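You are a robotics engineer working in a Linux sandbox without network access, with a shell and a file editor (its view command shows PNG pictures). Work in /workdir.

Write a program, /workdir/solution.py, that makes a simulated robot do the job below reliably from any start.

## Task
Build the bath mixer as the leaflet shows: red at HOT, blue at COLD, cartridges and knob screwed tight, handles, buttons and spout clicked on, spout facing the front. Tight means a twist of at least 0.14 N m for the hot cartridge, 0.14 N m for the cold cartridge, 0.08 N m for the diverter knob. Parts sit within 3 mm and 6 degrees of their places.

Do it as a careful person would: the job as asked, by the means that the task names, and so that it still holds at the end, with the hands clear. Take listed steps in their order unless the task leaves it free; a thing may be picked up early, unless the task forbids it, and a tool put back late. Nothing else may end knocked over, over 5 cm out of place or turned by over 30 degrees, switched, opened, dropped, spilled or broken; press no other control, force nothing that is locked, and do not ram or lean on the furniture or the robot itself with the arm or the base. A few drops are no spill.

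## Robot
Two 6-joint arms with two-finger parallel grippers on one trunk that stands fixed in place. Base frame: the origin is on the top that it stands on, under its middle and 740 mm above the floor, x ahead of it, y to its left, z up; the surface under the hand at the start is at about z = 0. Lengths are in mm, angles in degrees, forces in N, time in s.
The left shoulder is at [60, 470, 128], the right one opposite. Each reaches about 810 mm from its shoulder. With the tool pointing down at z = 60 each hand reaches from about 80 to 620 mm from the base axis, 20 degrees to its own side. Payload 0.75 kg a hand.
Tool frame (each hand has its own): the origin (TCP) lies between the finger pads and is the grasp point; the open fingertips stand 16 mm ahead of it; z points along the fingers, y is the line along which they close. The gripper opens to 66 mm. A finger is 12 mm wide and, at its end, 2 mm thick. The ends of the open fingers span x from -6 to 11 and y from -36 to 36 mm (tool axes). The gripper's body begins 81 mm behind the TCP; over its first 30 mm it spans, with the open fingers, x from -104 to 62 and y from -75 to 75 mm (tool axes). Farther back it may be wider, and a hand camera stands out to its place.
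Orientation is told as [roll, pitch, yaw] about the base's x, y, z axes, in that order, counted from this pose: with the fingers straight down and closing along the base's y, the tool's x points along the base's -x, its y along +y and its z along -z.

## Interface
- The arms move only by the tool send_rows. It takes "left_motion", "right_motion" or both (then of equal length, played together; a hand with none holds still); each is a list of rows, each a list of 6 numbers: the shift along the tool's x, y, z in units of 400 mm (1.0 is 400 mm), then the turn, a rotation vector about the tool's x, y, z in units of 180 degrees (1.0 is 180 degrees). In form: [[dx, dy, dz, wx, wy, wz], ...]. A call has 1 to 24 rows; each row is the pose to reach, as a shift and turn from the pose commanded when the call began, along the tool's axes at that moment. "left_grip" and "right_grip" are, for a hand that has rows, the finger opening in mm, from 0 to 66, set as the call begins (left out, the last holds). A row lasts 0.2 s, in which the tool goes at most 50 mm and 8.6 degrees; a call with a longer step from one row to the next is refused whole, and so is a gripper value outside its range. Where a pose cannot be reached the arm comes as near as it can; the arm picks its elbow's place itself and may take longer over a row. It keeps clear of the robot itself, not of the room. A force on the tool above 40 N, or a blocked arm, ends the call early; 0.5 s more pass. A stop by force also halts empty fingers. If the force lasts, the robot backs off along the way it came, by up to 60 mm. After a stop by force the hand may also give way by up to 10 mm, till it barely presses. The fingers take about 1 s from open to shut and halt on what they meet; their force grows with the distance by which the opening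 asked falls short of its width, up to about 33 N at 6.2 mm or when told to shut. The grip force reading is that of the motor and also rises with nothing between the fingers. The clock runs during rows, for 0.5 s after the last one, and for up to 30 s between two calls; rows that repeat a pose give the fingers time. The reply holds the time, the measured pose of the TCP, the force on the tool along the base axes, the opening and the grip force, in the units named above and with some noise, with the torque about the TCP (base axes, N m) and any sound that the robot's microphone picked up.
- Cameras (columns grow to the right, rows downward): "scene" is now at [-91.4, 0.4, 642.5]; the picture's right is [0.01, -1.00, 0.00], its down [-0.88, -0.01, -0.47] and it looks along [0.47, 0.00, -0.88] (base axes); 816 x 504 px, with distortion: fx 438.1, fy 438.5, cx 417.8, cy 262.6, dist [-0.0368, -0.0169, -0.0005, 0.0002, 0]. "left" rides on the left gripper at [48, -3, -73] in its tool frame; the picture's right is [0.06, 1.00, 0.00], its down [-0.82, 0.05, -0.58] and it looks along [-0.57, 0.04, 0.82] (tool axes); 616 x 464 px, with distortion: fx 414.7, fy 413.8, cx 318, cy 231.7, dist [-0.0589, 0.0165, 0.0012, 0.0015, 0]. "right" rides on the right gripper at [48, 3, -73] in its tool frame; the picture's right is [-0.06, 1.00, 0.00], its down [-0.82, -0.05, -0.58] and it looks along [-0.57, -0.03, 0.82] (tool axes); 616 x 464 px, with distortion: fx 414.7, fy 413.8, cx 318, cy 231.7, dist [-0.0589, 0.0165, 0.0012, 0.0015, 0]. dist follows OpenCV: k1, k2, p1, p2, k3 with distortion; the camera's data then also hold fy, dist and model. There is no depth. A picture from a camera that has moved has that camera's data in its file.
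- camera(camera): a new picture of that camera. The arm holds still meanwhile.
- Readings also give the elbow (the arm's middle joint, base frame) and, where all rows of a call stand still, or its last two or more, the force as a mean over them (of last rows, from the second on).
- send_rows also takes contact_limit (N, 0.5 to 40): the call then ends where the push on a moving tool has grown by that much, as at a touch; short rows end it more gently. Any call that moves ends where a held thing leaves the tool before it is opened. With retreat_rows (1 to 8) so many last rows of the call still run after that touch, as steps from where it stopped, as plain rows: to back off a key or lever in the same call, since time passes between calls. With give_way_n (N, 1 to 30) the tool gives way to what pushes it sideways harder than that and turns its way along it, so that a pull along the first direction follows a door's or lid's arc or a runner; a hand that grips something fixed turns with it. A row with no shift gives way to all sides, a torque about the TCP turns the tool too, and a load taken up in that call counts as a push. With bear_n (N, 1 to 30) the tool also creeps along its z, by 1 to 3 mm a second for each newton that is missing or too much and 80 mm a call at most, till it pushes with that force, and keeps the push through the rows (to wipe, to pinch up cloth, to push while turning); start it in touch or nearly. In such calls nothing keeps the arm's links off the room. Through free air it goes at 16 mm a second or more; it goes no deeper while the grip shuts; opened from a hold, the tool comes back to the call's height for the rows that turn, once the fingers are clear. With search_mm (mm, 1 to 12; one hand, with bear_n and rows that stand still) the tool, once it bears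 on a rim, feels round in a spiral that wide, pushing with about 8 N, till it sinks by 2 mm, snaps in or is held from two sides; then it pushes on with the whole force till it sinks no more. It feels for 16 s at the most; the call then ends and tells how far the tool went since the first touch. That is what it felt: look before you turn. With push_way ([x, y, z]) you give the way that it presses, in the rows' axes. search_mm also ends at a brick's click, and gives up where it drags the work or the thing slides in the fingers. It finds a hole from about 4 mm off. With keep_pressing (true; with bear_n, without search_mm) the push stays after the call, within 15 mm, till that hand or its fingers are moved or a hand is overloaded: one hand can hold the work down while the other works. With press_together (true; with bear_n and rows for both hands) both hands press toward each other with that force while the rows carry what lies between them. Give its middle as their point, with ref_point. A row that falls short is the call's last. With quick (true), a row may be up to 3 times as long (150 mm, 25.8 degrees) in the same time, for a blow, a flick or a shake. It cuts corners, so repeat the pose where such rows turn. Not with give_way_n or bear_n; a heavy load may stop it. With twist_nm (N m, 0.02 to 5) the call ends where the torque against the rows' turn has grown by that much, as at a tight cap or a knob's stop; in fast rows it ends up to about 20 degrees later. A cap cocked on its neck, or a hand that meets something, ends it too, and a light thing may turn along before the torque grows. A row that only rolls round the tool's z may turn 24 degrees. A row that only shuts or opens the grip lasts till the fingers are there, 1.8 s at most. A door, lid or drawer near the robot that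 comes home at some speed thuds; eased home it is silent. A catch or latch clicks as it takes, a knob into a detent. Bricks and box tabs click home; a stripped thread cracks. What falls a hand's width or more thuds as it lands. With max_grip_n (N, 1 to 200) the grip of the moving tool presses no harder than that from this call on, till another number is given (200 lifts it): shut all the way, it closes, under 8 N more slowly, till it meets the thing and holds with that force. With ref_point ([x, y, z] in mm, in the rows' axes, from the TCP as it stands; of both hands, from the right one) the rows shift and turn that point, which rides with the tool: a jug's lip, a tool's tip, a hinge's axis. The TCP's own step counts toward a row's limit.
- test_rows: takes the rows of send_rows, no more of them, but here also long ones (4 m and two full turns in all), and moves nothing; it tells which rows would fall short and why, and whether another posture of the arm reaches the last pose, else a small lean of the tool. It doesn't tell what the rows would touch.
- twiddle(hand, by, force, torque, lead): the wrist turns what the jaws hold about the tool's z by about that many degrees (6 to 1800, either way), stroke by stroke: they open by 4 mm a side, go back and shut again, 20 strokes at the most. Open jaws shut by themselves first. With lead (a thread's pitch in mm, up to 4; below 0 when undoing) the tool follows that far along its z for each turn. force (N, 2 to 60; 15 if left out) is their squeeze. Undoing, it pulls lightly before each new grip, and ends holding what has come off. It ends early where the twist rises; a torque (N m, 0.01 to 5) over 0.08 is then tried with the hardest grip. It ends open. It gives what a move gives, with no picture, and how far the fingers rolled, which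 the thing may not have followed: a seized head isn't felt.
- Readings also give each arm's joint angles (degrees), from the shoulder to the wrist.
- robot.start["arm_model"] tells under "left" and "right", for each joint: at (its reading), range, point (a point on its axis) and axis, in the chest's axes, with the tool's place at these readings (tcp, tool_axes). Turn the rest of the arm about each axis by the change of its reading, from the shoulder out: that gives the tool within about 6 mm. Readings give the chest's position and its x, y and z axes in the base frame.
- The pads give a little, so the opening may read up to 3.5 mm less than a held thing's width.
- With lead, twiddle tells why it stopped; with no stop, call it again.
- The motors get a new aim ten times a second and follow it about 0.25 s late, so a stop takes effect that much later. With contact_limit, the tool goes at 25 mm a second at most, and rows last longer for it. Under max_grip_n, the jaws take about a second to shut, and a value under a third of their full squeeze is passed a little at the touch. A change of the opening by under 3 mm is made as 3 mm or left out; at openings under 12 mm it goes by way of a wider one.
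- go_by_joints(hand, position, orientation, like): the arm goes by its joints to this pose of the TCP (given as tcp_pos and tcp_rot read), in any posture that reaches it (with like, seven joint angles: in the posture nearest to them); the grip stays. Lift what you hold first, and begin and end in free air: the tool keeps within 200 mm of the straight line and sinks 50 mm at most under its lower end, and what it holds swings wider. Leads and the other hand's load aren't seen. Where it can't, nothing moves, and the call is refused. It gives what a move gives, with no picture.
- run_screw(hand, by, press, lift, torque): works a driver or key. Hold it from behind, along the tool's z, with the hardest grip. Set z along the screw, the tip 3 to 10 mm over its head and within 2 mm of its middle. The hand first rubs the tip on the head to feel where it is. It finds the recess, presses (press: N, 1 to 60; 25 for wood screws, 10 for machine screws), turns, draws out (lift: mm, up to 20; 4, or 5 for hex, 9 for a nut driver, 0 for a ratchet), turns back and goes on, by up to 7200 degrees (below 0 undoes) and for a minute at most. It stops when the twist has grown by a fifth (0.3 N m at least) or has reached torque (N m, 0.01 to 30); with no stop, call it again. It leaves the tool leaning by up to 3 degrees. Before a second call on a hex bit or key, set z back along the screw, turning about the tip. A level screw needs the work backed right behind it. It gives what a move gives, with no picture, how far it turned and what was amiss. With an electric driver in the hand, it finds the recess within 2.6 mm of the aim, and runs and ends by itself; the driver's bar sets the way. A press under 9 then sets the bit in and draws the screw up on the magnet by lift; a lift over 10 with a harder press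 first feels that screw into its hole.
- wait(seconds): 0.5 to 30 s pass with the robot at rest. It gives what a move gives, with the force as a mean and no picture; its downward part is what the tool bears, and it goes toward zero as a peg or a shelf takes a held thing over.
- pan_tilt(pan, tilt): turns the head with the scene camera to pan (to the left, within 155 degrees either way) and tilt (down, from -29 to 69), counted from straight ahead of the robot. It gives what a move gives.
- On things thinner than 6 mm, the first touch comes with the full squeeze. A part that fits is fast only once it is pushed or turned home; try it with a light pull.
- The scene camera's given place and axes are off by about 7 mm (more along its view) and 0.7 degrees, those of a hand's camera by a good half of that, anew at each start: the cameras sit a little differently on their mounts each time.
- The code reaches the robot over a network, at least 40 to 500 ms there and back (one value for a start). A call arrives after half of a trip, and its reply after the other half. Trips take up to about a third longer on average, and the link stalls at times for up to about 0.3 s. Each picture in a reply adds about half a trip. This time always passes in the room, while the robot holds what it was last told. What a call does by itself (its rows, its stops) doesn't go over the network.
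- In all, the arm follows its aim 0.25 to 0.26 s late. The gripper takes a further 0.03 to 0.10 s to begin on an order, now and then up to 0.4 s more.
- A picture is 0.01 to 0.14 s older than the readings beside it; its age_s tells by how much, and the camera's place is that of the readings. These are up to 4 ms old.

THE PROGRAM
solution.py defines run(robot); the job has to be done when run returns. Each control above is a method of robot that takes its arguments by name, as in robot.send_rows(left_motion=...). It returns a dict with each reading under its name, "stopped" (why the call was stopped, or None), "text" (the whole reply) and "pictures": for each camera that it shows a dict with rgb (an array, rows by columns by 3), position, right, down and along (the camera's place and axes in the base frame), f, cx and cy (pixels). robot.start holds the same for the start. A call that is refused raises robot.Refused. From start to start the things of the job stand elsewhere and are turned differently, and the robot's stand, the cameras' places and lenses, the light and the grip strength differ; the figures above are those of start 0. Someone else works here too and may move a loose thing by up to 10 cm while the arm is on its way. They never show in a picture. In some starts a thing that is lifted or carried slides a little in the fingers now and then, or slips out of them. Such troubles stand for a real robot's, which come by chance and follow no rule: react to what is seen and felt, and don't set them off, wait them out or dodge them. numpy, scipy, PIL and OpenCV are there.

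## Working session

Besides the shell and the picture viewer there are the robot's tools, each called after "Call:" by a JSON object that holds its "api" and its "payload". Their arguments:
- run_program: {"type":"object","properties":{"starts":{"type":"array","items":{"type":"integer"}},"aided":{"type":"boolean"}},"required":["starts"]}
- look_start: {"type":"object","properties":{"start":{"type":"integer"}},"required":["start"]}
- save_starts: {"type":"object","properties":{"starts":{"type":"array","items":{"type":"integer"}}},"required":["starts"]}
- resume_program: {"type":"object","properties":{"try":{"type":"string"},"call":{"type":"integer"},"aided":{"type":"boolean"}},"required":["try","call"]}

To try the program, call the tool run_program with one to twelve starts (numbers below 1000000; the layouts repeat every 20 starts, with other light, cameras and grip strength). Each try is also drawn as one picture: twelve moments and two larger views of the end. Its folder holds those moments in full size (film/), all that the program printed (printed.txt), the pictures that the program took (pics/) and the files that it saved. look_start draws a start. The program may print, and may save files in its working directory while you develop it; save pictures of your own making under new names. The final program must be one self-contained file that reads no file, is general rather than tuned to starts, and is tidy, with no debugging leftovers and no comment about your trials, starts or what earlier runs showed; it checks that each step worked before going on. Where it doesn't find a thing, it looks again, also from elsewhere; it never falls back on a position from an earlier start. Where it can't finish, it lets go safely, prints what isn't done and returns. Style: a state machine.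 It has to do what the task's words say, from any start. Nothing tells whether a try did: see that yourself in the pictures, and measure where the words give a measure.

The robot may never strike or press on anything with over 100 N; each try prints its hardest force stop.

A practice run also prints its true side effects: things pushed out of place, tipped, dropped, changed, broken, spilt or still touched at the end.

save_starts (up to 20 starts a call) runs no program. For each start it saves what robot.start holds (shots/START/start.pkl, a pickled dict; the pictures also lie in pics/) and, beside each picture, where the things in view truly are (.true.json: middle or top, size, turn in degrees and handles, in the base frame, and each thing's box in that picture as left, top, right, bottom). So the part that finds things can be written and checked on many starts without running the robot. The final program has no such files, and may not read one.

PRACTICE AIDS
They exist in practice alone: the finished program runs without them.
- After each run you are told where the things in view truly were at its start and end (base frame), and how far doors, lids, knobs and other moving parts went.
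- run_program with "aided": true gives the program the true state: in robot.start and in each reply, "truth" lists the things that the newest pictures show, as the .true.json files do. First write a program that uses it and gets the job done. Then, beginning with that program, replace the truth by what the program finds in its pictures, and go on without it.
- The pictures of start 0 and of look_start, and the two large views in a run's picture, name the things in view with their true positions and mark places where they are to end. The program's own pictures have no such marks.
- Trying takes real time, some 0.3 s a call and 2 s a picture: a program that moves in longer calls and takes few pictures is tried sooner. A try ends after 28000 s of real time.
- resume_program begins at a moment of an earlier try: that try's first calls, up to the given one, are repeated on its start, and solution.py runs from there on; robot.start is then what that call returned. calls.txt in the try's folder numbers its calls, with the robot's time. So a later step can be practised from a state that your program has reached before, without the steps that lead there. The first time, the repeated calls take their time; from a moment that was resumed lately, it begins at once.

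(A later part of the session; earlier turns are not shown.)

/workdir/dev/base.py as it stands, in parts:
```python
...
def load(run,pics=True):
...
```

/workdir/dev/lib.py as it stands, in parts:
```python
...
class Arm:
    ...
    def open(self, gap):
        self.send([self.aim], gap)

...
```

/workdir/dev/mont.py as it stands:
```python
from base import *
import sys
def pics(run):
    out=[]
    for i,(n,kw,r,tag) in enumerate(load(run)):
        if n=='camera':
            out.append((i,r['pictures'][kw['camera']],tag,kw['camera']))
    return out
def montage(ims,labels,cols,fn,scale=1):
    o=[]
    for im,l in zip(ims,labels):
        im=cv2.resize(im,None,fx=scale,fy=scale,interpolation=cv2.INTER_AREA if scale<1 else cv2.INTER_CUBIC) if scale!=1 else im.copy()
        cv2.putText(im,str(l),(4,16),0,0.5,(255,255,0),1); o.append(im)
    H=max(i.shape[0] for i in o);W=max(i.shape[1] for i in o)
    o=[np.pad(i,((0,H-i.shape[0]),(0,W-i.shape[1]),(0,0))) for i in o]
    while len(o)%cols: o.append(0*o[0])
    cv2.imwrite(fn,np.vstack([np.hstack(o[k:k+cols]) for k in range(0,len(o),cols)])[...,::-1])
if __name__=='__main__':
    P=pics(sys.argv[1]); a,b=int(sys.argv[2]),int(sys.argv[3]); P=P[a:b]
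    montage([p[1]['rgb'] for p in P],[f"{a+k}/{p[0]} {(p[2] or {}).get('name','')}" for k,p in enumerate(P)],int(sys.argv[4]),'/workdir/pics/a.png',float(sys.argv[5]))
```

```bash
cd /workdir/dev; cat plan.txt; cut -c1-190 $(ls -d ../runs/* | tail -1)/dev.txt | head -120
```

```text
2 [370. -50.] sea:L12 sea:L1>R13 car:L1 car:L2>R1 shr:L0 shr:L1>R0 kno:R1 han:L5 han:L10>R5 but:L10 but:L9>R2 col:R5 spo:R4 12s
3 [320.   0.] sea:L13 sea:R13 car:L1 car:L2>R1 shr:L0 shr:L0>R0 kno:R3 han:L5 han:L11>R5 but:L10 but:L9>R2 col:R3 spo:R7 11s
4 [370. -50.] sea:L13 sea:L11^15>R13 car:L1 car:L1>R1 shr:L1 shr:R0 kno:R1 han:L5 han:L10>R5 but:L10 but:L9>R2 col:R3 spo:R7 10s
5 [320.  50.] sea:L13 sea:L16^4 car:L1 car:L12^4 shr:L0 shr:R0 kno:R1>L1 han:L5 han:L10>R5 but:L10 but:L9>R2 col:R8^4 spo:R6^45>L3 10s
6 [ 320. -100.] sea:L12 sea:L1>R13 car:L1 car:L1>R1 shr:L6^4 shr:R0 kno:R1 han:L7 han:L11>R5 but:L13 but:L10>R2 col:R3 spo:R4 12s
7 [ 370. -100.] sea:L22^4 sea:L3^15>R12 car:L11^4 car:L1>R1 shr:L6^8 shr:R0 kno:R1 han:L18^4 han:R5 but:L18^8 but:L9>R2 col:R3 spo:R15^45>R2 12s
8 [370.   0.] sea:L13 sea:R13 car:L1 car:L2>R1 shr:L0 shr:L1>R0 kno:R18^8 han:L5 han:L10>R5 but:L10 but:L9>R2 col:R4 spo:R16^12 12s
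9 [370. -50.] sea:L12 sea:L1>R13 car:L1 car:L2>R1 shr:L9^12 shr:R0 kno:R1 han:L5 han:L10>R5 but:L10 but:L9>R2 col:R12^10>R3 spo:R4 14s
10 [370.   0.] sea:L13 sea:L1>R13 car:L1 car:L2>R1 shr:L0 shr:L2^15>R0 kno:R18^8 han:L5 han:L10>R5 but:L10 but:L9>R2 col:R4 spo:R15^12 13s
11 [ 370. -150.] sea:L1>R13 sea:R13 car:L2>R1 car:L2>R1 shr:L1>R0 shr:R7^8 kno:R12^4 han:L10>R5 han:L10>R5 but:L9>R2 but:L9>R2 col:R3 spo:R7 13s
12 [370. -50.] sea:L13 sea:L2>R13 car:L1 car:L2>R1 shr:L0 shr:L1>R0 kno:R1 han:L5 han:L10>R5 but:L10 but:L9>R2 col:R3 spo:R4 12s
14 [370. -50.] sea:L13 sea:R13 car:L1 car:L2>R1 shr:L0 shr:R0 kno:R4 han:L5 han:L10>R5 but:L10 but:L9>R2 col:R3 spo:R4 10s
15 [370. -50.] sea:L13 sea:L1>R13 car:L1 car:L1>R1 shr:L0 shr:L1>R0 kno:R1 han:L5 han:R8 but:L10 but:L9>R2 col:R3 spo:R4 12s
16 [ 370. -100.] sea:L16 sea:L3^15>R13 car:L11^4 car:L2>R1 shr:L6^8 shr:R0 kno:R1 han:L18^4 han:R5 but:L19^8 but:L9>R2 col:R3 spo:R7 11s
17 [370. -50.] sea:L13 sea:L5^5>R13 car:L1 car:L1>R1 shr:L0 shr:R0 kno:R1 han:L5 han:L10>R5 but:L10 but:L9>R2 col:R3 spo:R4 11s
18 [370.   0.] sea:L13 sea:L1>R13 car:L1 car:L2>R1 shr:L0 shr:L1>R0 kno:R19^8 han:L5 han:L10>R5 but:L10 but:L9>R2 col:L4 spo:R15^12 13s
19 [370. -50.] sea:L12 sea:L5^10>R13 car:L1 car:L1>R1 shr:L0 shr:L1>R0 kno:R1 han:L5 han:L10>R5 but:L10 but:L9>R2 col:R3 spo:R4 13s
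0 -- SURVEY  t 0.00
6 head [326.7 -37.1 -10.3] -0.23 0.66 550
6 table [326.7 -37.1 -0.0] blo72(357,247) blo39(358,-304) col89(168,-318) kno89(239,-264) shr85(173,-102) but83(355,172) sea81(236,261) but78(356,217) sea73(433,105) shr71(454,250) han69(168
6 -- CALIBRATE  t 16.8
9 calibrate [-0.1 -15.3 0.2] 0.90 523
11 calibrate [-1.2 -1.4 -0.2] 0.85 501
16 calibrate [-7.8 -9.6 -0.0] 0.80 370
18 calibrate [1.0 -0.6 0.5] 0.77 520
18 -- SURVEY  t 57.4
22 head [326.6 -37.1 -10.2] -0.25 0.65 550
22 table [326.7 -37.1 -0.0] blo71(357,247) blo39(358,-304) col89(168,-318) shr85(173,-102) but83(355,172) but83(356,217) kno82(238,-263) sea80(236,261) shr73(454,250) sea72(433,105) han69(16
22 -- CHOOSE  t 66.5
22 plan hot valve seat left True 12.6 [236.1 260.6 -0.2] [314.6 53.0 73.0] [-54.1 1.0 132.3 2.7 46.0 -6.9] [-61.2 31.2 70.2 2.6 77.8 6.3] 0.00
22 -- APPROACH hot valve seat t 66.5
26 seen [-2.7 -0.9 0.8] 0.01 0.96 0.57 0.00
26 plan hot valve seat left True 12.6 [233.4 259.7 0.6] [314.6 53.0 73.0] [-54.8 0.8 132.4 2.7 46.1 7.4] [-61.2 31.2 70.2 2.6 77.8 1.3] 0.00
26 -- GRASP hot valve seat t 84.9
28 seen [-0.0 0.0 0.1] 0.00 0.91 0.89 0.00
30 at grasp [-0.4 0.5 -0.2]
33 -- CARRY hot valve seat t 93.5
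34 held [0.0 -0.0 0.2] [-0.1 0.2 0.0] 0.89 0.89 0.00 18.4
37 -- INSERT hot valve seat t 100.2
38 held [-0.0 0.0 0.6] [0.0 3.2 -0.0] 0.68 0.68 0.00 18.4
38 body [-0.2 -0.0 0.8] 0.02 0.89 186
39 lined up [0.5 1.4 -1.9]
40 lowered [0.0 1.1 1.2] [6.9 -15.4 0.0]
41 lowered [0.1 1.0 0.9] [4.1 -7.4 -0.4]
41 -- CHECK hot valve seat t 103.6
45 body [-0.2 0.0 0.5] 0.04 0.89 230
45 check [-1.5 2.5 5.9] 0.40 0.40 0.40 0.00
45 PRINT hot valve seat: mounted
45 -- CHOOSE hot valve seat t 106.5
45 plan cold valve seat left False 1.53 [433.0 105.3 -0.0] [190.0 -20.0 0.0] [-46.6 41.2 67.0 2.7 71.2 -59.4] [-77.3 40.3 68.7 2.6 70.4 -0.0] 0.00
45 -- APPROACH cold valve seat t 106.5
50 seen [-2.4 -0.9 1.3] -0.01 0.97 0.84 0.00
50 plan cold valve seat left False 1.53 [430.6 104.4 1.3] [190.0 -20.0 0.0] [-46.9 40.9 67.3 2.7 71.1 -59.7] [-77.3 40.3 68.7 2.6 70.4 -0.0] 0.00
50 -- GRASP cold valve seat t 118.0
54 seen [-0.2 0.1 -0.8] 0.00 0.96 0.93 0.00
57 at grasp [0.1 -0.2 0.7]
60 -- CARRY cold valve seat t 132.7
61 held [-0.5 0.0 0.2] [-0.1 0.3 0.0] 0.80 0.80 0.00 18.5
64 -- SET_DOWN cold valve seat t 143.3
65 held [-0.0 0.0 0.1] [-0.1 0.4 0.0] 0.83 0.83 0.00 18.5
66 lined up [0.3 0.2 5.3]
67 lowered [0.4 -1.1 0.6] [1.6 -8.5 11.6]
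68 lowered [0.5 -1.2 0.6] [-1.0 5.6 9.5]
71 -- CHOOSE cold valve seat t 150.0
71 plan cold valve seat right True 12.6 [190.5 -21.4 0.0] [313.8 -127.0 73.0] [74.1 27.7 91.2 0.4 60.7 -1.1] [53.0 14.9 96.1 0.4 68.5 8.0] 0.00
71 -- APPROACH cold valve seat t 150.0
79 seen [1.0 -0.1 -0.7] 0.00 0.96 0.52 0.00
79 plan cold valve seat right True 12.6 [191.5 -21.6 -0.7] [313.8 -127.0 73.0] [74.0 27.7 91.2 0.4 60.6 -1.2] [53.0 14.9 96.1 0.4 68.5 8.0] 0.00
79 -- GRASP cold valve seat t 174.5
81 seen [-0.3 -0.5 0.4] -0.00 0.88 0.82 0.00
83 at grasp [0.0 -0.8 -0.0]
86 -- CARRY cold valve seat t 183.3
87 held [-0.1 -0.0 0.2] [0.1 -0.1 0.0] 0.72 0.72 0.00 18.4
90 -- INSERT cold valve seat t 188.4
91 held [0.1 -0.1 0.6] [-0.1 3.5 0.0] 0.54 0.54 0.00 18.4
91 body [-0.2 -0.6 -0.3] -0.03 0.86 161
93 held [0.0 -0.0 0.1] [-0.1 0.4 0.1] 0.54 0.54 0.00 18.4
93 body [-0.0 -0.6 -0.2] -0.01 0.83 150
94 lined up [-0.1 0.2 5.7]
95 lowered [0.4 1.2 5.4] [2.7 4.9 2.8]
96 lowered [-0.5 0.0 2.5] [3.0 2.8 2.7]
96 seek
97 reply t 210.9 [-3.1 -1.9 10.1] 18.4 the right tool went since the first touch: [-0.4, -2.0, 0.1]
97 -- CHECK cold valve seat t 210.9
101 body [-0.2 -0.5 -0.1] -0.04 0.79 194
101 check [-2.4 -1.9 5.2] -0.41 0.31 0.31 0.00
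101 PRINT cold valve seat: mounted
101 -- CHOOSE cold valve seat t 215.1
101 plan hot cartridge left True 1.92 [360.6 323.5 6.3] [314.6 53.0 72.0] [-29.9 6.1 120.1 2.8 53.1 -24.5] [-61.2 29.9 69.7 2.6 79.7 -28.7] 0.00
101 -- APPROACH hot cartridge t 215.1
108 seen [-4.2 -2.3 -0.0] 1.43 0.80 0.80 0.25
108 plan hot cartridge left True 1.98 [356.4 321.2 6.3] [314.6 53.0 72.0] [-30.5 5.7 120.7 2.7 52.9 -26.5] [-61.2 29.9 69.7 2.6 79.7 -28.7] 0.00
108 -- GRASP hot cartridge t 233.3
110 seen [-0.1 -0.0 0.5] -0.10 0.74 0.74 0.25
117 at grasp [-0.6 0.2 -1.0]
120 -- CARRY hot cartridge t 245.4
121 held [0.4 0.0 0.1] [-0.1 0.4 0.3] 0.91 0.90 0.34 23.0
124 -- INSERT hot cartridge t 251.0
125 held [0.2 0.0 -0.3] [-0.1 -0.0 0.1] 0.84 0.84 0.38 23.0
125 body [-0.4 -0.1 1.0] 0.11 0.82 142
126 lined up [-0.4 0.2 5.0]
127 lowered [0.8 -0.5 3.2] [6.3 -12.1 4.3]
128 lowered [0.2 0.6 -0.3] [4.9 -10.1 1.1]
128 -- SCREW hot cartridge t 254.9
131 stroke 168.0 0.04 [-1.2 0.8 0.1] 23.2 None
139 stroke 467.8 0.02 [0.4 0.0 -3.8] 23.2 None
147 stroke 767.8 -0.02 [-0.3 0.5 -5.4] 23.2 None
152 stroke 1066.7 0.20 [-0.8 0.6 -4.9] 23.2 None
157 stroke 1073.5 -0.27 [0.2 0.8 -5.1] 23.6 stopped in row 2 (left hand): the torque grew by the amount asked; the commanded pose is now the measured one
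158 tighten -153.8 0.11 23.4
159 tighten -151.7 0.24 23.4
160 tighten -148.9 0.26 23.4
161 tighten -146.1 0.37 23.6
161 -- CHECK hot cartridge t 310.4
165 body [-0.5 -1.1 0.5] -0.02 0.78 148
165 check [0.0 0.2 0.1] -0.25 0.77 0.77 0.29
165 PRINT hot cartridge: mounted
165 -- CHOOSE hot cartridge t 313.9
165 plan cold cartridge left False 2.22 [358.5 267.5 6.0] [190.0 -20.0 0.0] [-37.8 10.7 113.6 2.7 55.0 24.0] [-77.3 38.5 68.9 2.6 71.9 15.0] 0.00
165 -- APPROACH cold cartridge t 313.9
169 seen [-3.1 -0.8 0.1] -2.29 0.67 0.67 -0.04
169 plan cold cartridge left False 2.20 [355.4 266.7 6.1] [190.0 -20.0 0.0] [-38.1 10.4 114.1 2.7 54.8 25.9] [-77.3 38.5 68.9 2.6 71.9 15.0] 0.00
169 -- GRASP cold cartridge t 323.4
171 seen [-0.5 0.4 0.6] 0.47 0.78 0.78 -0.05
174 at grasp [-0.1 -0.3 0.7]
177 -- CARRY cold cartridge t 332.9
178 held [-0.3 0.1 0.1] [0.0 0.1 0.3] 0.84 0.84 -0.27 23.0
181 -- SET_DOWN cold cartridge t 340.1
182 held [0.1 0.0 -0.0] [-0.0 0.2 0.1] 0.90 0.90 -0.29 23.0
184 lined up [0.5 1.4 1.0]
185 lowered [1.4 0.2 1.1] [-0.3 -1.0 9.6]
186 lowered [1.6 -0.9 1.1] [-0.1 -2.4 10.8]
189 -- CHOOSE cold cartridge t 347.7
189 plan cold cartridge right True 1.05 [191.7 -21.0 0.0] [313.8 -127.0 72.0] [74.0 25.9 91.0 0.4 62.7 -16.2] [53.1 13.4 95.5 0.4 70.6 -16.9] 0.00
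189 -- APPROACH cold cartridge t 347.7
196 seen [1.0 0.3 -0.4] -0.18 0.80 0.80 -0.26
196 plan cold cartridge right True 1.05 [192.8 -20.7 -0.4] [313.8 -127.0 72.0] [73.9 26.0 90.9 0.4 62.7 -16.2] [53.1 13.4 95.5 0.4 70.6 -16.9] 0.00
```

```bash
cd /workdir/dev; grep -v -e ' -- ' -e ' plan ' ../runs/020_start13/dev.txt | awk '$1>196 && $1<440' | cut -c1-170
```

```text
198 seen [-0.0 0.0 0.3] 0.19 0.76 0.76 -0.23
207 at grasp [-0.5 0.4 0.7]
211 held [0.4 -0.0 0.2] [0.1 0.4 -0.1] 0.87 0.87 -0.33 23.0
215 held [0.2 -0.1 -0.3] [0.1 0.0 0.4] 0.89 0.89 -0.36 23.0
215 body [-0.0 -0.3 -0.0] -0.03 0.74 233
217 lined up [0.2 -0.1 8.0]
218 lowered [0.9 0.2 3.2] [0.8 -0.5 15.5]
219 lowered [0.7 -0.1 3.0] [-2.9 -2.6 16.4]
219 seek
220 reply t 401.4 [1.6 2.3 3.4] 23.0 the right tool went since the first touch: [-0.5, 0.0, -3.7] | stopped in row 3 (right hand): it sank and bears again, or is held fro
223 stroke 156.5 0.02 [0.2 -2.0 -0.8] 23.2 None
231 stroke 456.5 0.05 [-0.0 -1.2 -3.8] 23.2 None
237 stroke 756.9 0.07 [0.1 -0.5 -6.5] 23.4 None
245 stroke 1056.3 0.12 [-0.1 -0.8 -4.0] 23.2 None
251 stroke 1079.1 -0.16 [2.9 0.3 -4.0] 23.8 stopped in row 3 (right hand): the torque grew by the amount asked; the commanded pose is now the measured one
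252 tighten -137.3 0.11 23.4
253 tighten -135.1 0.28 23.4
257 body [0.5 0.2 -0.5] 0.08 0.81 234
257 check [-0.0 -0.0 0.5] -19.9 0.79 0.79 -0.28
257 PRINT cold cartridge: mounted
264 seen [-3.0 -1.0 -0.8] 0.01 0.85 0.78 0.00
266 seen [-0.5 -0.4 0.8] 0.04 0.87 0.46 0.00
268 at grasp [0.2 -0.6 1.0]
272 held [0.4 0.1 -0.2] [-0.1 0.9 0.0] 0.90 0.63 0.00 40.3
276 held [-0.0 0.0 0.1] [-0.2 0.1 0.0] 0.78 0.57 0.00 40.3
276 body [-0.1 -0.2 0.7] 0.03 0.77 173
278 lined up [0.2 -0.4 5.1]
279 lowered [0.1 -0.2 13.5] [9.1 -14.8 0.1]
280 lowered [0.5 -0.7 5.8] [4.3 -7.1 2.7]
281 lowered [-0.1 1.4 5.5] [-5.6 10.5 -3.7]
283 PRINT hot shroud: the part stopped 5 mm short
284 held [0.0 -0.0 -0.1] [0.0 0.0 0.0] 0.80 0.57 0.00 40.1
284 body [0.1 0.2 0.4] 0.03 0.80 182
289 lined up [1.9 -1.7 5.2]
290 lowered [-0.1 -0.1 12.2] [2.6 -5.5 3.0]
291 lowered [-0.1 0.2 3.6] [0.8 -2.2 4.0]
292 lowered [0.5 -0.5 -0.9] [0.0 -1.0 4.2]
296 body [0.1 0.0 0.2] 0.03 0.83 206
296 check [0.7 0.2 -0.0] 0.00 0.72 0.55 0.00
296 PRINT hot shroud: mounted
304 seen [0.1 -0.2 -0.9] 0.07 0.89 0.89 0.00
306 seen [-0.2 -0.7 0.7] -0.00 0.81 0.78 0.00
309 at grasp [0.3 -0.0 1.2]
313 held [-0.1 0.1 -0.1] [-0.1 0.8 0.0] 0.79 0.72 0.00 40.9
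317 held [-0.0 0.0 0.1] [-0.0 -0.0 0.0] 0.85 0.46 0.00 40.9
317 body [0.4 -0.0 0.1] 0.03 0.70 188
319 lined up [-1.2 -1.1 0.8]
320 lowered [1.0 0.4 15.6] [-1.1 0.0 4.9]
321 lowered [0.5 -0.3 11.2] [1.8 1.7 4.0]
322 lowered [0.6 -0.3 -0.4] [0.0 0.6 3.7]
326 body [-0.0 0.1 -0.5] -0.05 0.77 223
326 check [0.5 -1.1 -0.2] 0.06 0.73 0.47 0.00
326 PRINT cold shroud: mounted
331 seen [2.7 -4.2 0.4] -3.1 1.00 1.00 0.00
333 seen [-1.8 0.4 -0.9] -0.31 0.96 0.84 0.00
335 at grasp [-0.5 -0.0 0.5]
339 held [0.2 -0.2 0.5] [0.3 -0.3 0.2] 0.89 0.35 0.00 25.9
343 held [0.1 0.0 -0.2] [-0.0 0.1 -0.3] 0.83 0.62 0.00 25.9
343 body [0.9 0.4 1.1] 0.06 0.87 137
345 lined up [-0.0 -0.7 -2.5]
346 lowered [0.1 -0.8 0.1] [11.2 16.0 0.7]
349 stroke 159.3 -0.01 [-0.1 0.1 -0.2] 26.3 None
354 stroke 459.3 -0.01 [-0.5 0.1 0.5] 26.3 None
362 stroke 759.0 0.00 [-0.7 1.4 -1.5] 26.3 None
370 stroke 1059.0 0.00 [-0.5 0.9 -3.2] 26.3 None
376 stroke 1359.0 0.03 [-0.3 -1.1 -10.4] 26.3 None
382 stroke 1659.6 0.02 [-0.7 1.3 -7.2] 26.3 None
388 stroke 1959.9 0.00 [-0.7 -0.6 -11.0] 26.3 None
396 stroke 2259.8 0.02 [-0.6 -2.3 -12.5] 26.3 None
404 PRINT diverter knob: the thread does not take
409 head [325.9 -37.4 -9.4] -0.24 0.60 656
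409 table [326.7 -37.1 -0.0] blo85(355,248) blo36(357,-304) col91(168,-318) but81(354,172) but81(354,217) han67(167,314) han67(192,109) kno53(425,-44) spo49(399,-314) MIS
414 seen [-17.6 10.9 4.1] 5.3 0.19 0.00 0.00
414 PRINT diverter knob: the part is not where it was
419 head [325.9 -37.5 -9.4] -0.26 0.60 657
419 table [326.7 -37.1 -0.0] blo86(355,248) blo37(357,-304) col92(168,-318) but81(354,172) but78(354,217) han68(167,314) han67(192,109) kno52(425,-44) spo51(399,-314) MIS
424 seen [-18.0 10.1 3.2] -6.0 0.13 0.00 0.00
424 PRINT diverter knob: the part is not where it was
429 head [325.8 -37.5 -9.4] -0.42 0.60 656
429 table [326.7 -37.1 -0.0] blo86(355,248) blo35(358,-303) col91(168,-318) but88(354,217) but77(354,172) han66(167,314) han65(192,109) spo52(399,-314) kno51(425,-44) MIS
434 seen [-17.4 10.1 4.2] 3.9 0.15 0.00 0.00
434 PRINT diverter knob: the part is not where it was
439 head [325.5 -37.4 -8.9] -0.06 0.60 656
439 table [326.7 -37.1 -0.0] blo86(355,248) blo38(357,-303) col91(168,-318) but81(353,172) but80(354,217) han68(192,109) han66(167,314) spo54(399,-313) kno54(425,-44) MIS
```

```bash
cd /workdir/dev; cat > cp.py <<'E'
"""cp.py run calls cols scale [crop] [gamma]: montage of the pictures at these call numbers"""
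from mont import *
import glob
run=glob.glob('/workdir/runs/'+sys.argv[1]+'*')[0]; L=load(run,False)
n0=int(open(run+'/dev.txt').readline().split()[0])
ks=[int(k) for k in sys.argv[2].split(',')]
crop=[int(v) for v in sys.argv[5].split(',')] if len(sys.argv)>5 else [0,0,2000,2000]
g=float(sys.argv[6]) if len(sys.argv)>6 else 1
ims=[]
for k in ks:
    j=k-n0
    while L[j][0]!='camera': j-=1
    im=cv2.imdecode(np.frombuffer(list(L[j][2]['pictures'].values())[0]['rgb'],np.uint8),1)
    ims.append(((im[crop[1]:crop[3],crop[0]:crop[2]]/255.)**g*255).astype(np.uint8))
montage(ims,ks,int(sys.argv[3]),'/workdir/pics/a.png',float(sys.argv[4]))
E
python3 cp.py 020 38,45,101,125,165,169,296,343 4 1 80,100,540,464 0.8
```

```text
(no output)
```

View /workdir/pics/a.png

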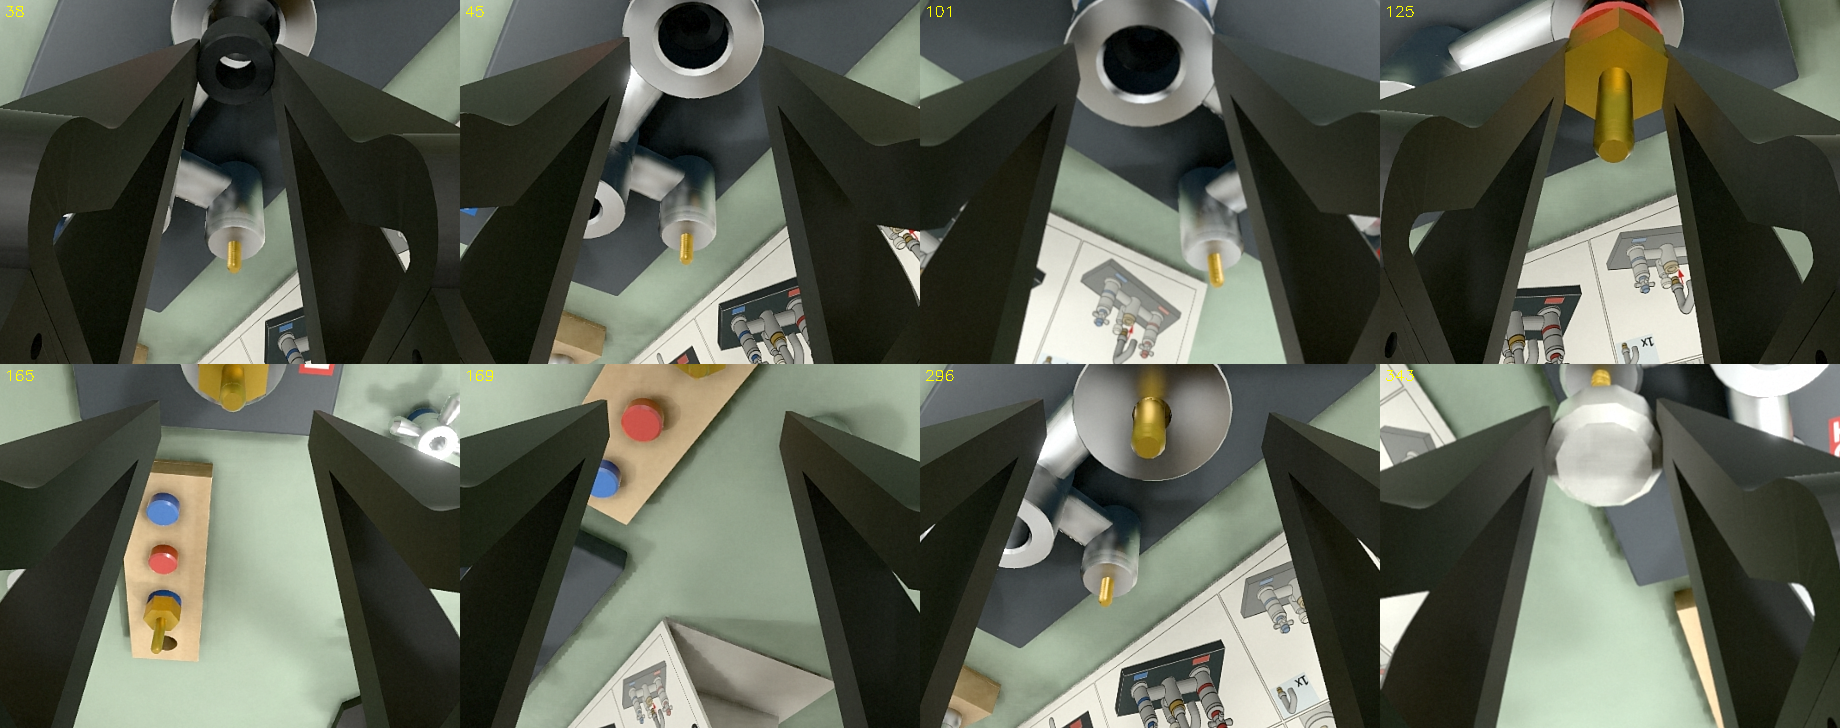

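```bash
cd /workdir/dev; wc -l src/*; cat src/00_head* src/10_geometry*
```

```text
   13 src/00_head.py
  215 src/10_geometry.py
  250 src/20_vision.py
   61 src/30_body.py
  127 src/35_parts.py
   67 src/36_finding.py
  257 src/40_arm.py
  104 src/50_table.py
   30 src/55_steps.py
  196 src/60_planning.py
  389 src/70_job.py
 1709 total
"""Builds the bath mixer of the leaflet with two soft arms and three cameras.

Lengths are in mm and angles in degrees. Things are found by fitting their outlines to the edges
in a picture. The mixer body is the gauge for everything else: it corrects the head camera and
calibrates both arms. The job itself is the state machine in class Job, at the end.
"""
from dataclasses import dataclass, field
from enum import Enum, auto
from functools import cached_property

import cv2
import numpy as np
from scipy.optimize import least_squares
# ---------------------------------------------------------------- geometry

X, Y, Z = np.eye(3)
DOWN = np.diag([-1.0, 1.0, -1.0])


def norm(v):
    return float(np.linalg.norm(v))


def unit(v):
    return np.asarray(v, float) / (norm(v) + 1e-12)


def wrap(angle, period=360.0):
    return (angle + period / 2) % period - period / 2


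def heading(v):
    return float(np.degrees(np.arctan2(v[1], v[0])))


def angle_between(a, b):
    return float(np.degrees(np.arccos(np.clip(unit(a) @ unit(b), -1, 1))))


def rotation(vector):
    """The matrix of a rotation vector."""
    return cv2.Rodrigues(np.radians(np.asarray(vector, float)))[0]


def rotation_vector(matrix):
    skew = np.array([matrix[2, 1] - matrix[1, 2], matrix[0, 2] - matrix[2, 0],
                     matrix[1, 0] - matrix[0, 1]]) / 2
    cosine = (np.trace(matrix) - 1) / 2
    if cosine < -0.99:
        return np.degrees(cv2.Rodrigues(matrix)[0].ravel())
    return unit(skew) * np.degrees(np.arctan2(norm(skew), cosine))


def turn_onto(a, b):
    """The smallest rotation that takes direction a to direction b."""
    return rotation(unit(np.cross(a, b)) * angle_between(a, b))


def orthonormal(matrix):
    u, _, vt = np.linalg.svd(np.asarray(matrix, float))
    return u @ vt


class Pose:
    """A position p and axes R (columns)."""

    def __init__(self, p=(0, 0, 0), R=np.eye(3)):
        self.p = np.array(p, float)
        self.R = np.array(R, float)

    @staticmethod
    def upright(p, yaw=0.0):
        return Pose(p, rotation(yaw * Z))

    def __matmul__(self, other):
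        return Pose(self.p + self.R @ other.p, self.R @ other.R)

    def __call__(self, points):
        return np.asarray(points, float) @ self.R.T + self.p

    def inv(self):
        return Pose(-self.R.T @ self.p, self.R.T)

    def shifted(self, by):
        return Pose(self.p + by, self.R)

    def turned(self, R, about):
        return Pose(about + R @ (self.p - about), R @ self.R)

    def toward(self, other, share):
        turn = rotation_vector(other.R @ self.R.T)
        return Pose(self.p + share * (other.p - self.p), rotation(share * turn) @ self.R)

    @property
    def yaw(self):
        return heading(self.R[:, 0])

    @property
    def tilt(self):
        return angle_between(self.R[:, 2], Z)


@dataclass
class Rod:
    """A solid cylinder from a to b."""
    a: np.ndarray
    b: np.ndarray
    r: float

    def __post_init__(self):
        self.a, self.b = np.array(self.a, float), np.array(self.b, float)
        self.length = norm(self.b - self.a)
        self.axis = (self.b - self.a) / self.length
        self.middle, self.bound = (self.a + self.b) / 2, np.hypot(self.length / 2, self.r)

    @staticmethod
    def post(r, z0, z1, x=0.0, y=0.0):
        return Rod([x, y, z0], [x, y, z1], r)

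    def at(self, pose):
        return Rod(pose(self.a), pose(self.b), self.r)

    def skin(self, spacing=12.0):
        """Points on its surface."""
        ring = corners(4 * int(2 * self.r / spacing + 1.5), self.r, 0) @ turn_onto(Z, self.axis + 1e-6 * X).T
        return np.vstack([at + ring for at in np.linspace(self.a, self.b, int(self.length / spacing) + 2)])

    def distance(self, points):
        along = (points - self.a) @ self.axis
        off = np.linalg.norm(points - self.a - along[:, None] * self.axis, axis=1) - self.r
        out = np.abs(along - self.length / 2) - self.length / 2
        return np.hypot(np.maximum(off, 0), np.maximum(out, 0)) + np.minimum(np.maximum(off, out), 0)

    def hides(self, points, eye):
        """Which of the points lie behind the rod, seen from the eye."""
        sight = eye - points
        sight /= np.linalg.norm(sight, axis=1)[:, None]
        height, climb = (points - self.a) @ self.axis, sight @ self.axis
        start = points - self.a - height[:, None] * self.axis
        across = sight - climb[:, None] * self.axis
        a, b = (across ** 2).sum(1) + 1e-12, (start * across).sum(1)
        root = np.sqrt(np.maximum(b * b - a * ((start ** 2).sum(1) - self.r ** 2), 0))
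        climb = np.where(np.abs(climb) < 1e-9, 1e-9, climb)
        ends = np.sort([-height / climb, (self.length - height) / climb], axis=0)
        enter = np.maximum(np.maximum((-b - root) / a, ends[0]), 0)
        return np.minimum((-b + root) / a, ends[1]) - enter > 1.5


@dataclass
class Box:
    """A solid box with its middle at pose."""
    pose: Pose
    half: tuple

    def __post_init__(self):
        self.middle, self.bound = self.pose.p, norm(self.half)

    def at(self, pose):
        return Box(pose @ self.pose, self.half)

    def skin(self, spacing=16.0):
        """Points on its surface."""
        steps = [np.linspace(-1, 1, int(2 * half / spacing) + 2) for half in self.half]
        grid = np.stack(np.meshgrid(*steps), -1).reshape(-1, 3)
        return self.pose(grid[np.abs(grid).max(1) == 1] * self.half)

    def distance(self, points):
        out = np.abs((points - self.pose.p) @ self.pose.R) - self.half
        return np.linalg.norm(np.maximum(out, 0), axis=1) + np.minimum(out.max(1), 0)

    def hides(self, points, eye):
        start = (points - self.pose.p) @ self.pose.R
        sight = (eye - points) @ self.pose.R
        sight /= np.linalg.norm(sight, axis=1)[:, None]
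        sight = np.where(np.abs(sight) < 1e-9, 1e-9, sight)
        ends = np.sort([(-start - self.half) / sight, (self.half - start) / sight], axis=0)
        return ends[1].min(1) - np.maximum(ends[0].max(1), 0) > 1.5


def gaps(points, solids, far=40.0):
    """The distance from the points to each solid, up to far."""
    low, high = points.min(0), points.max(0)
    middles = np.array([solid.middle for solid in solids]).reshape(-1, 3)
    near = np.linalg.norm(middles - middles.clip(low, high), axis=1) - [solid.bound for solid in solids] < far
    return np.array([min(solid.distance(points).min(), far) if close else far for solid, close in zip(solids, near)])


# A curve is an array with a point and its tangent in each row.

def circle(r, z, count=40, x=0.0, y=0.0):
    a = (np.arange(count) + 0.5) * 2 * np.pi / count
    return np.c_[x + r * np.cos(a), y + r * np.sin(a), z + 0 * a, -np.sin(a), np.cos(a), 0 * a]


def line(a, b, count=10, trim=0.08):
    a, b = np.array(a, float), np.array(b, float)
    share = np.linspace(trim, 1 - trim, count)[:, None]
    return np.c_[a + share * (b - a), np.tile(unit(b - a), (count, 1))]


def polygon(points, count=8, trim=0.12):
    return np.vstack([line(a, b, count, trim) for a, b in zip(points, np.roll(points, -1, 0))])


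def corners(count, r, z, turn=0.0):
    a = np.radians(turn + np.arange(count) * 360 / count)
    return np.c_[r * np.cos(a), r * np.sin(a), z + 0 * a]


def flanks(rod, eye, count=6, end_r=None):
    """The two lines that bound a rod (with end_r, a cone) for the eye."""
    to_eye = eye - rod.a
    to_eye = to_eye - rod.axis * (to_eye @ rod.axis)
    near = min(rod.r / (norm(to_eye) + 1e-9), 0.99)
    side = np.cross(rod.axis, unit(to_eye)) * np.sqrt(1 - near * near)
    spokes = [near * unit(to_eye) + sign * side for sign in (1, -1)]
    return np.vstack([line(rod.a + rod.r * s, rod.b + (end_r or rod.r) * s, count, 0.12) for s in spokes])


def placed(curve, pose):
    return np.c_[pose(curve[:, :3]), curve[:, 3:] @ pose.R.T]


def seen_past(curve, solids, eye):
    """The part of a curve that the solids do not hide."""
    for solid in solids:
        curve = curve[~solid.hides(curve[:, :3], eye)]
    return curve
```

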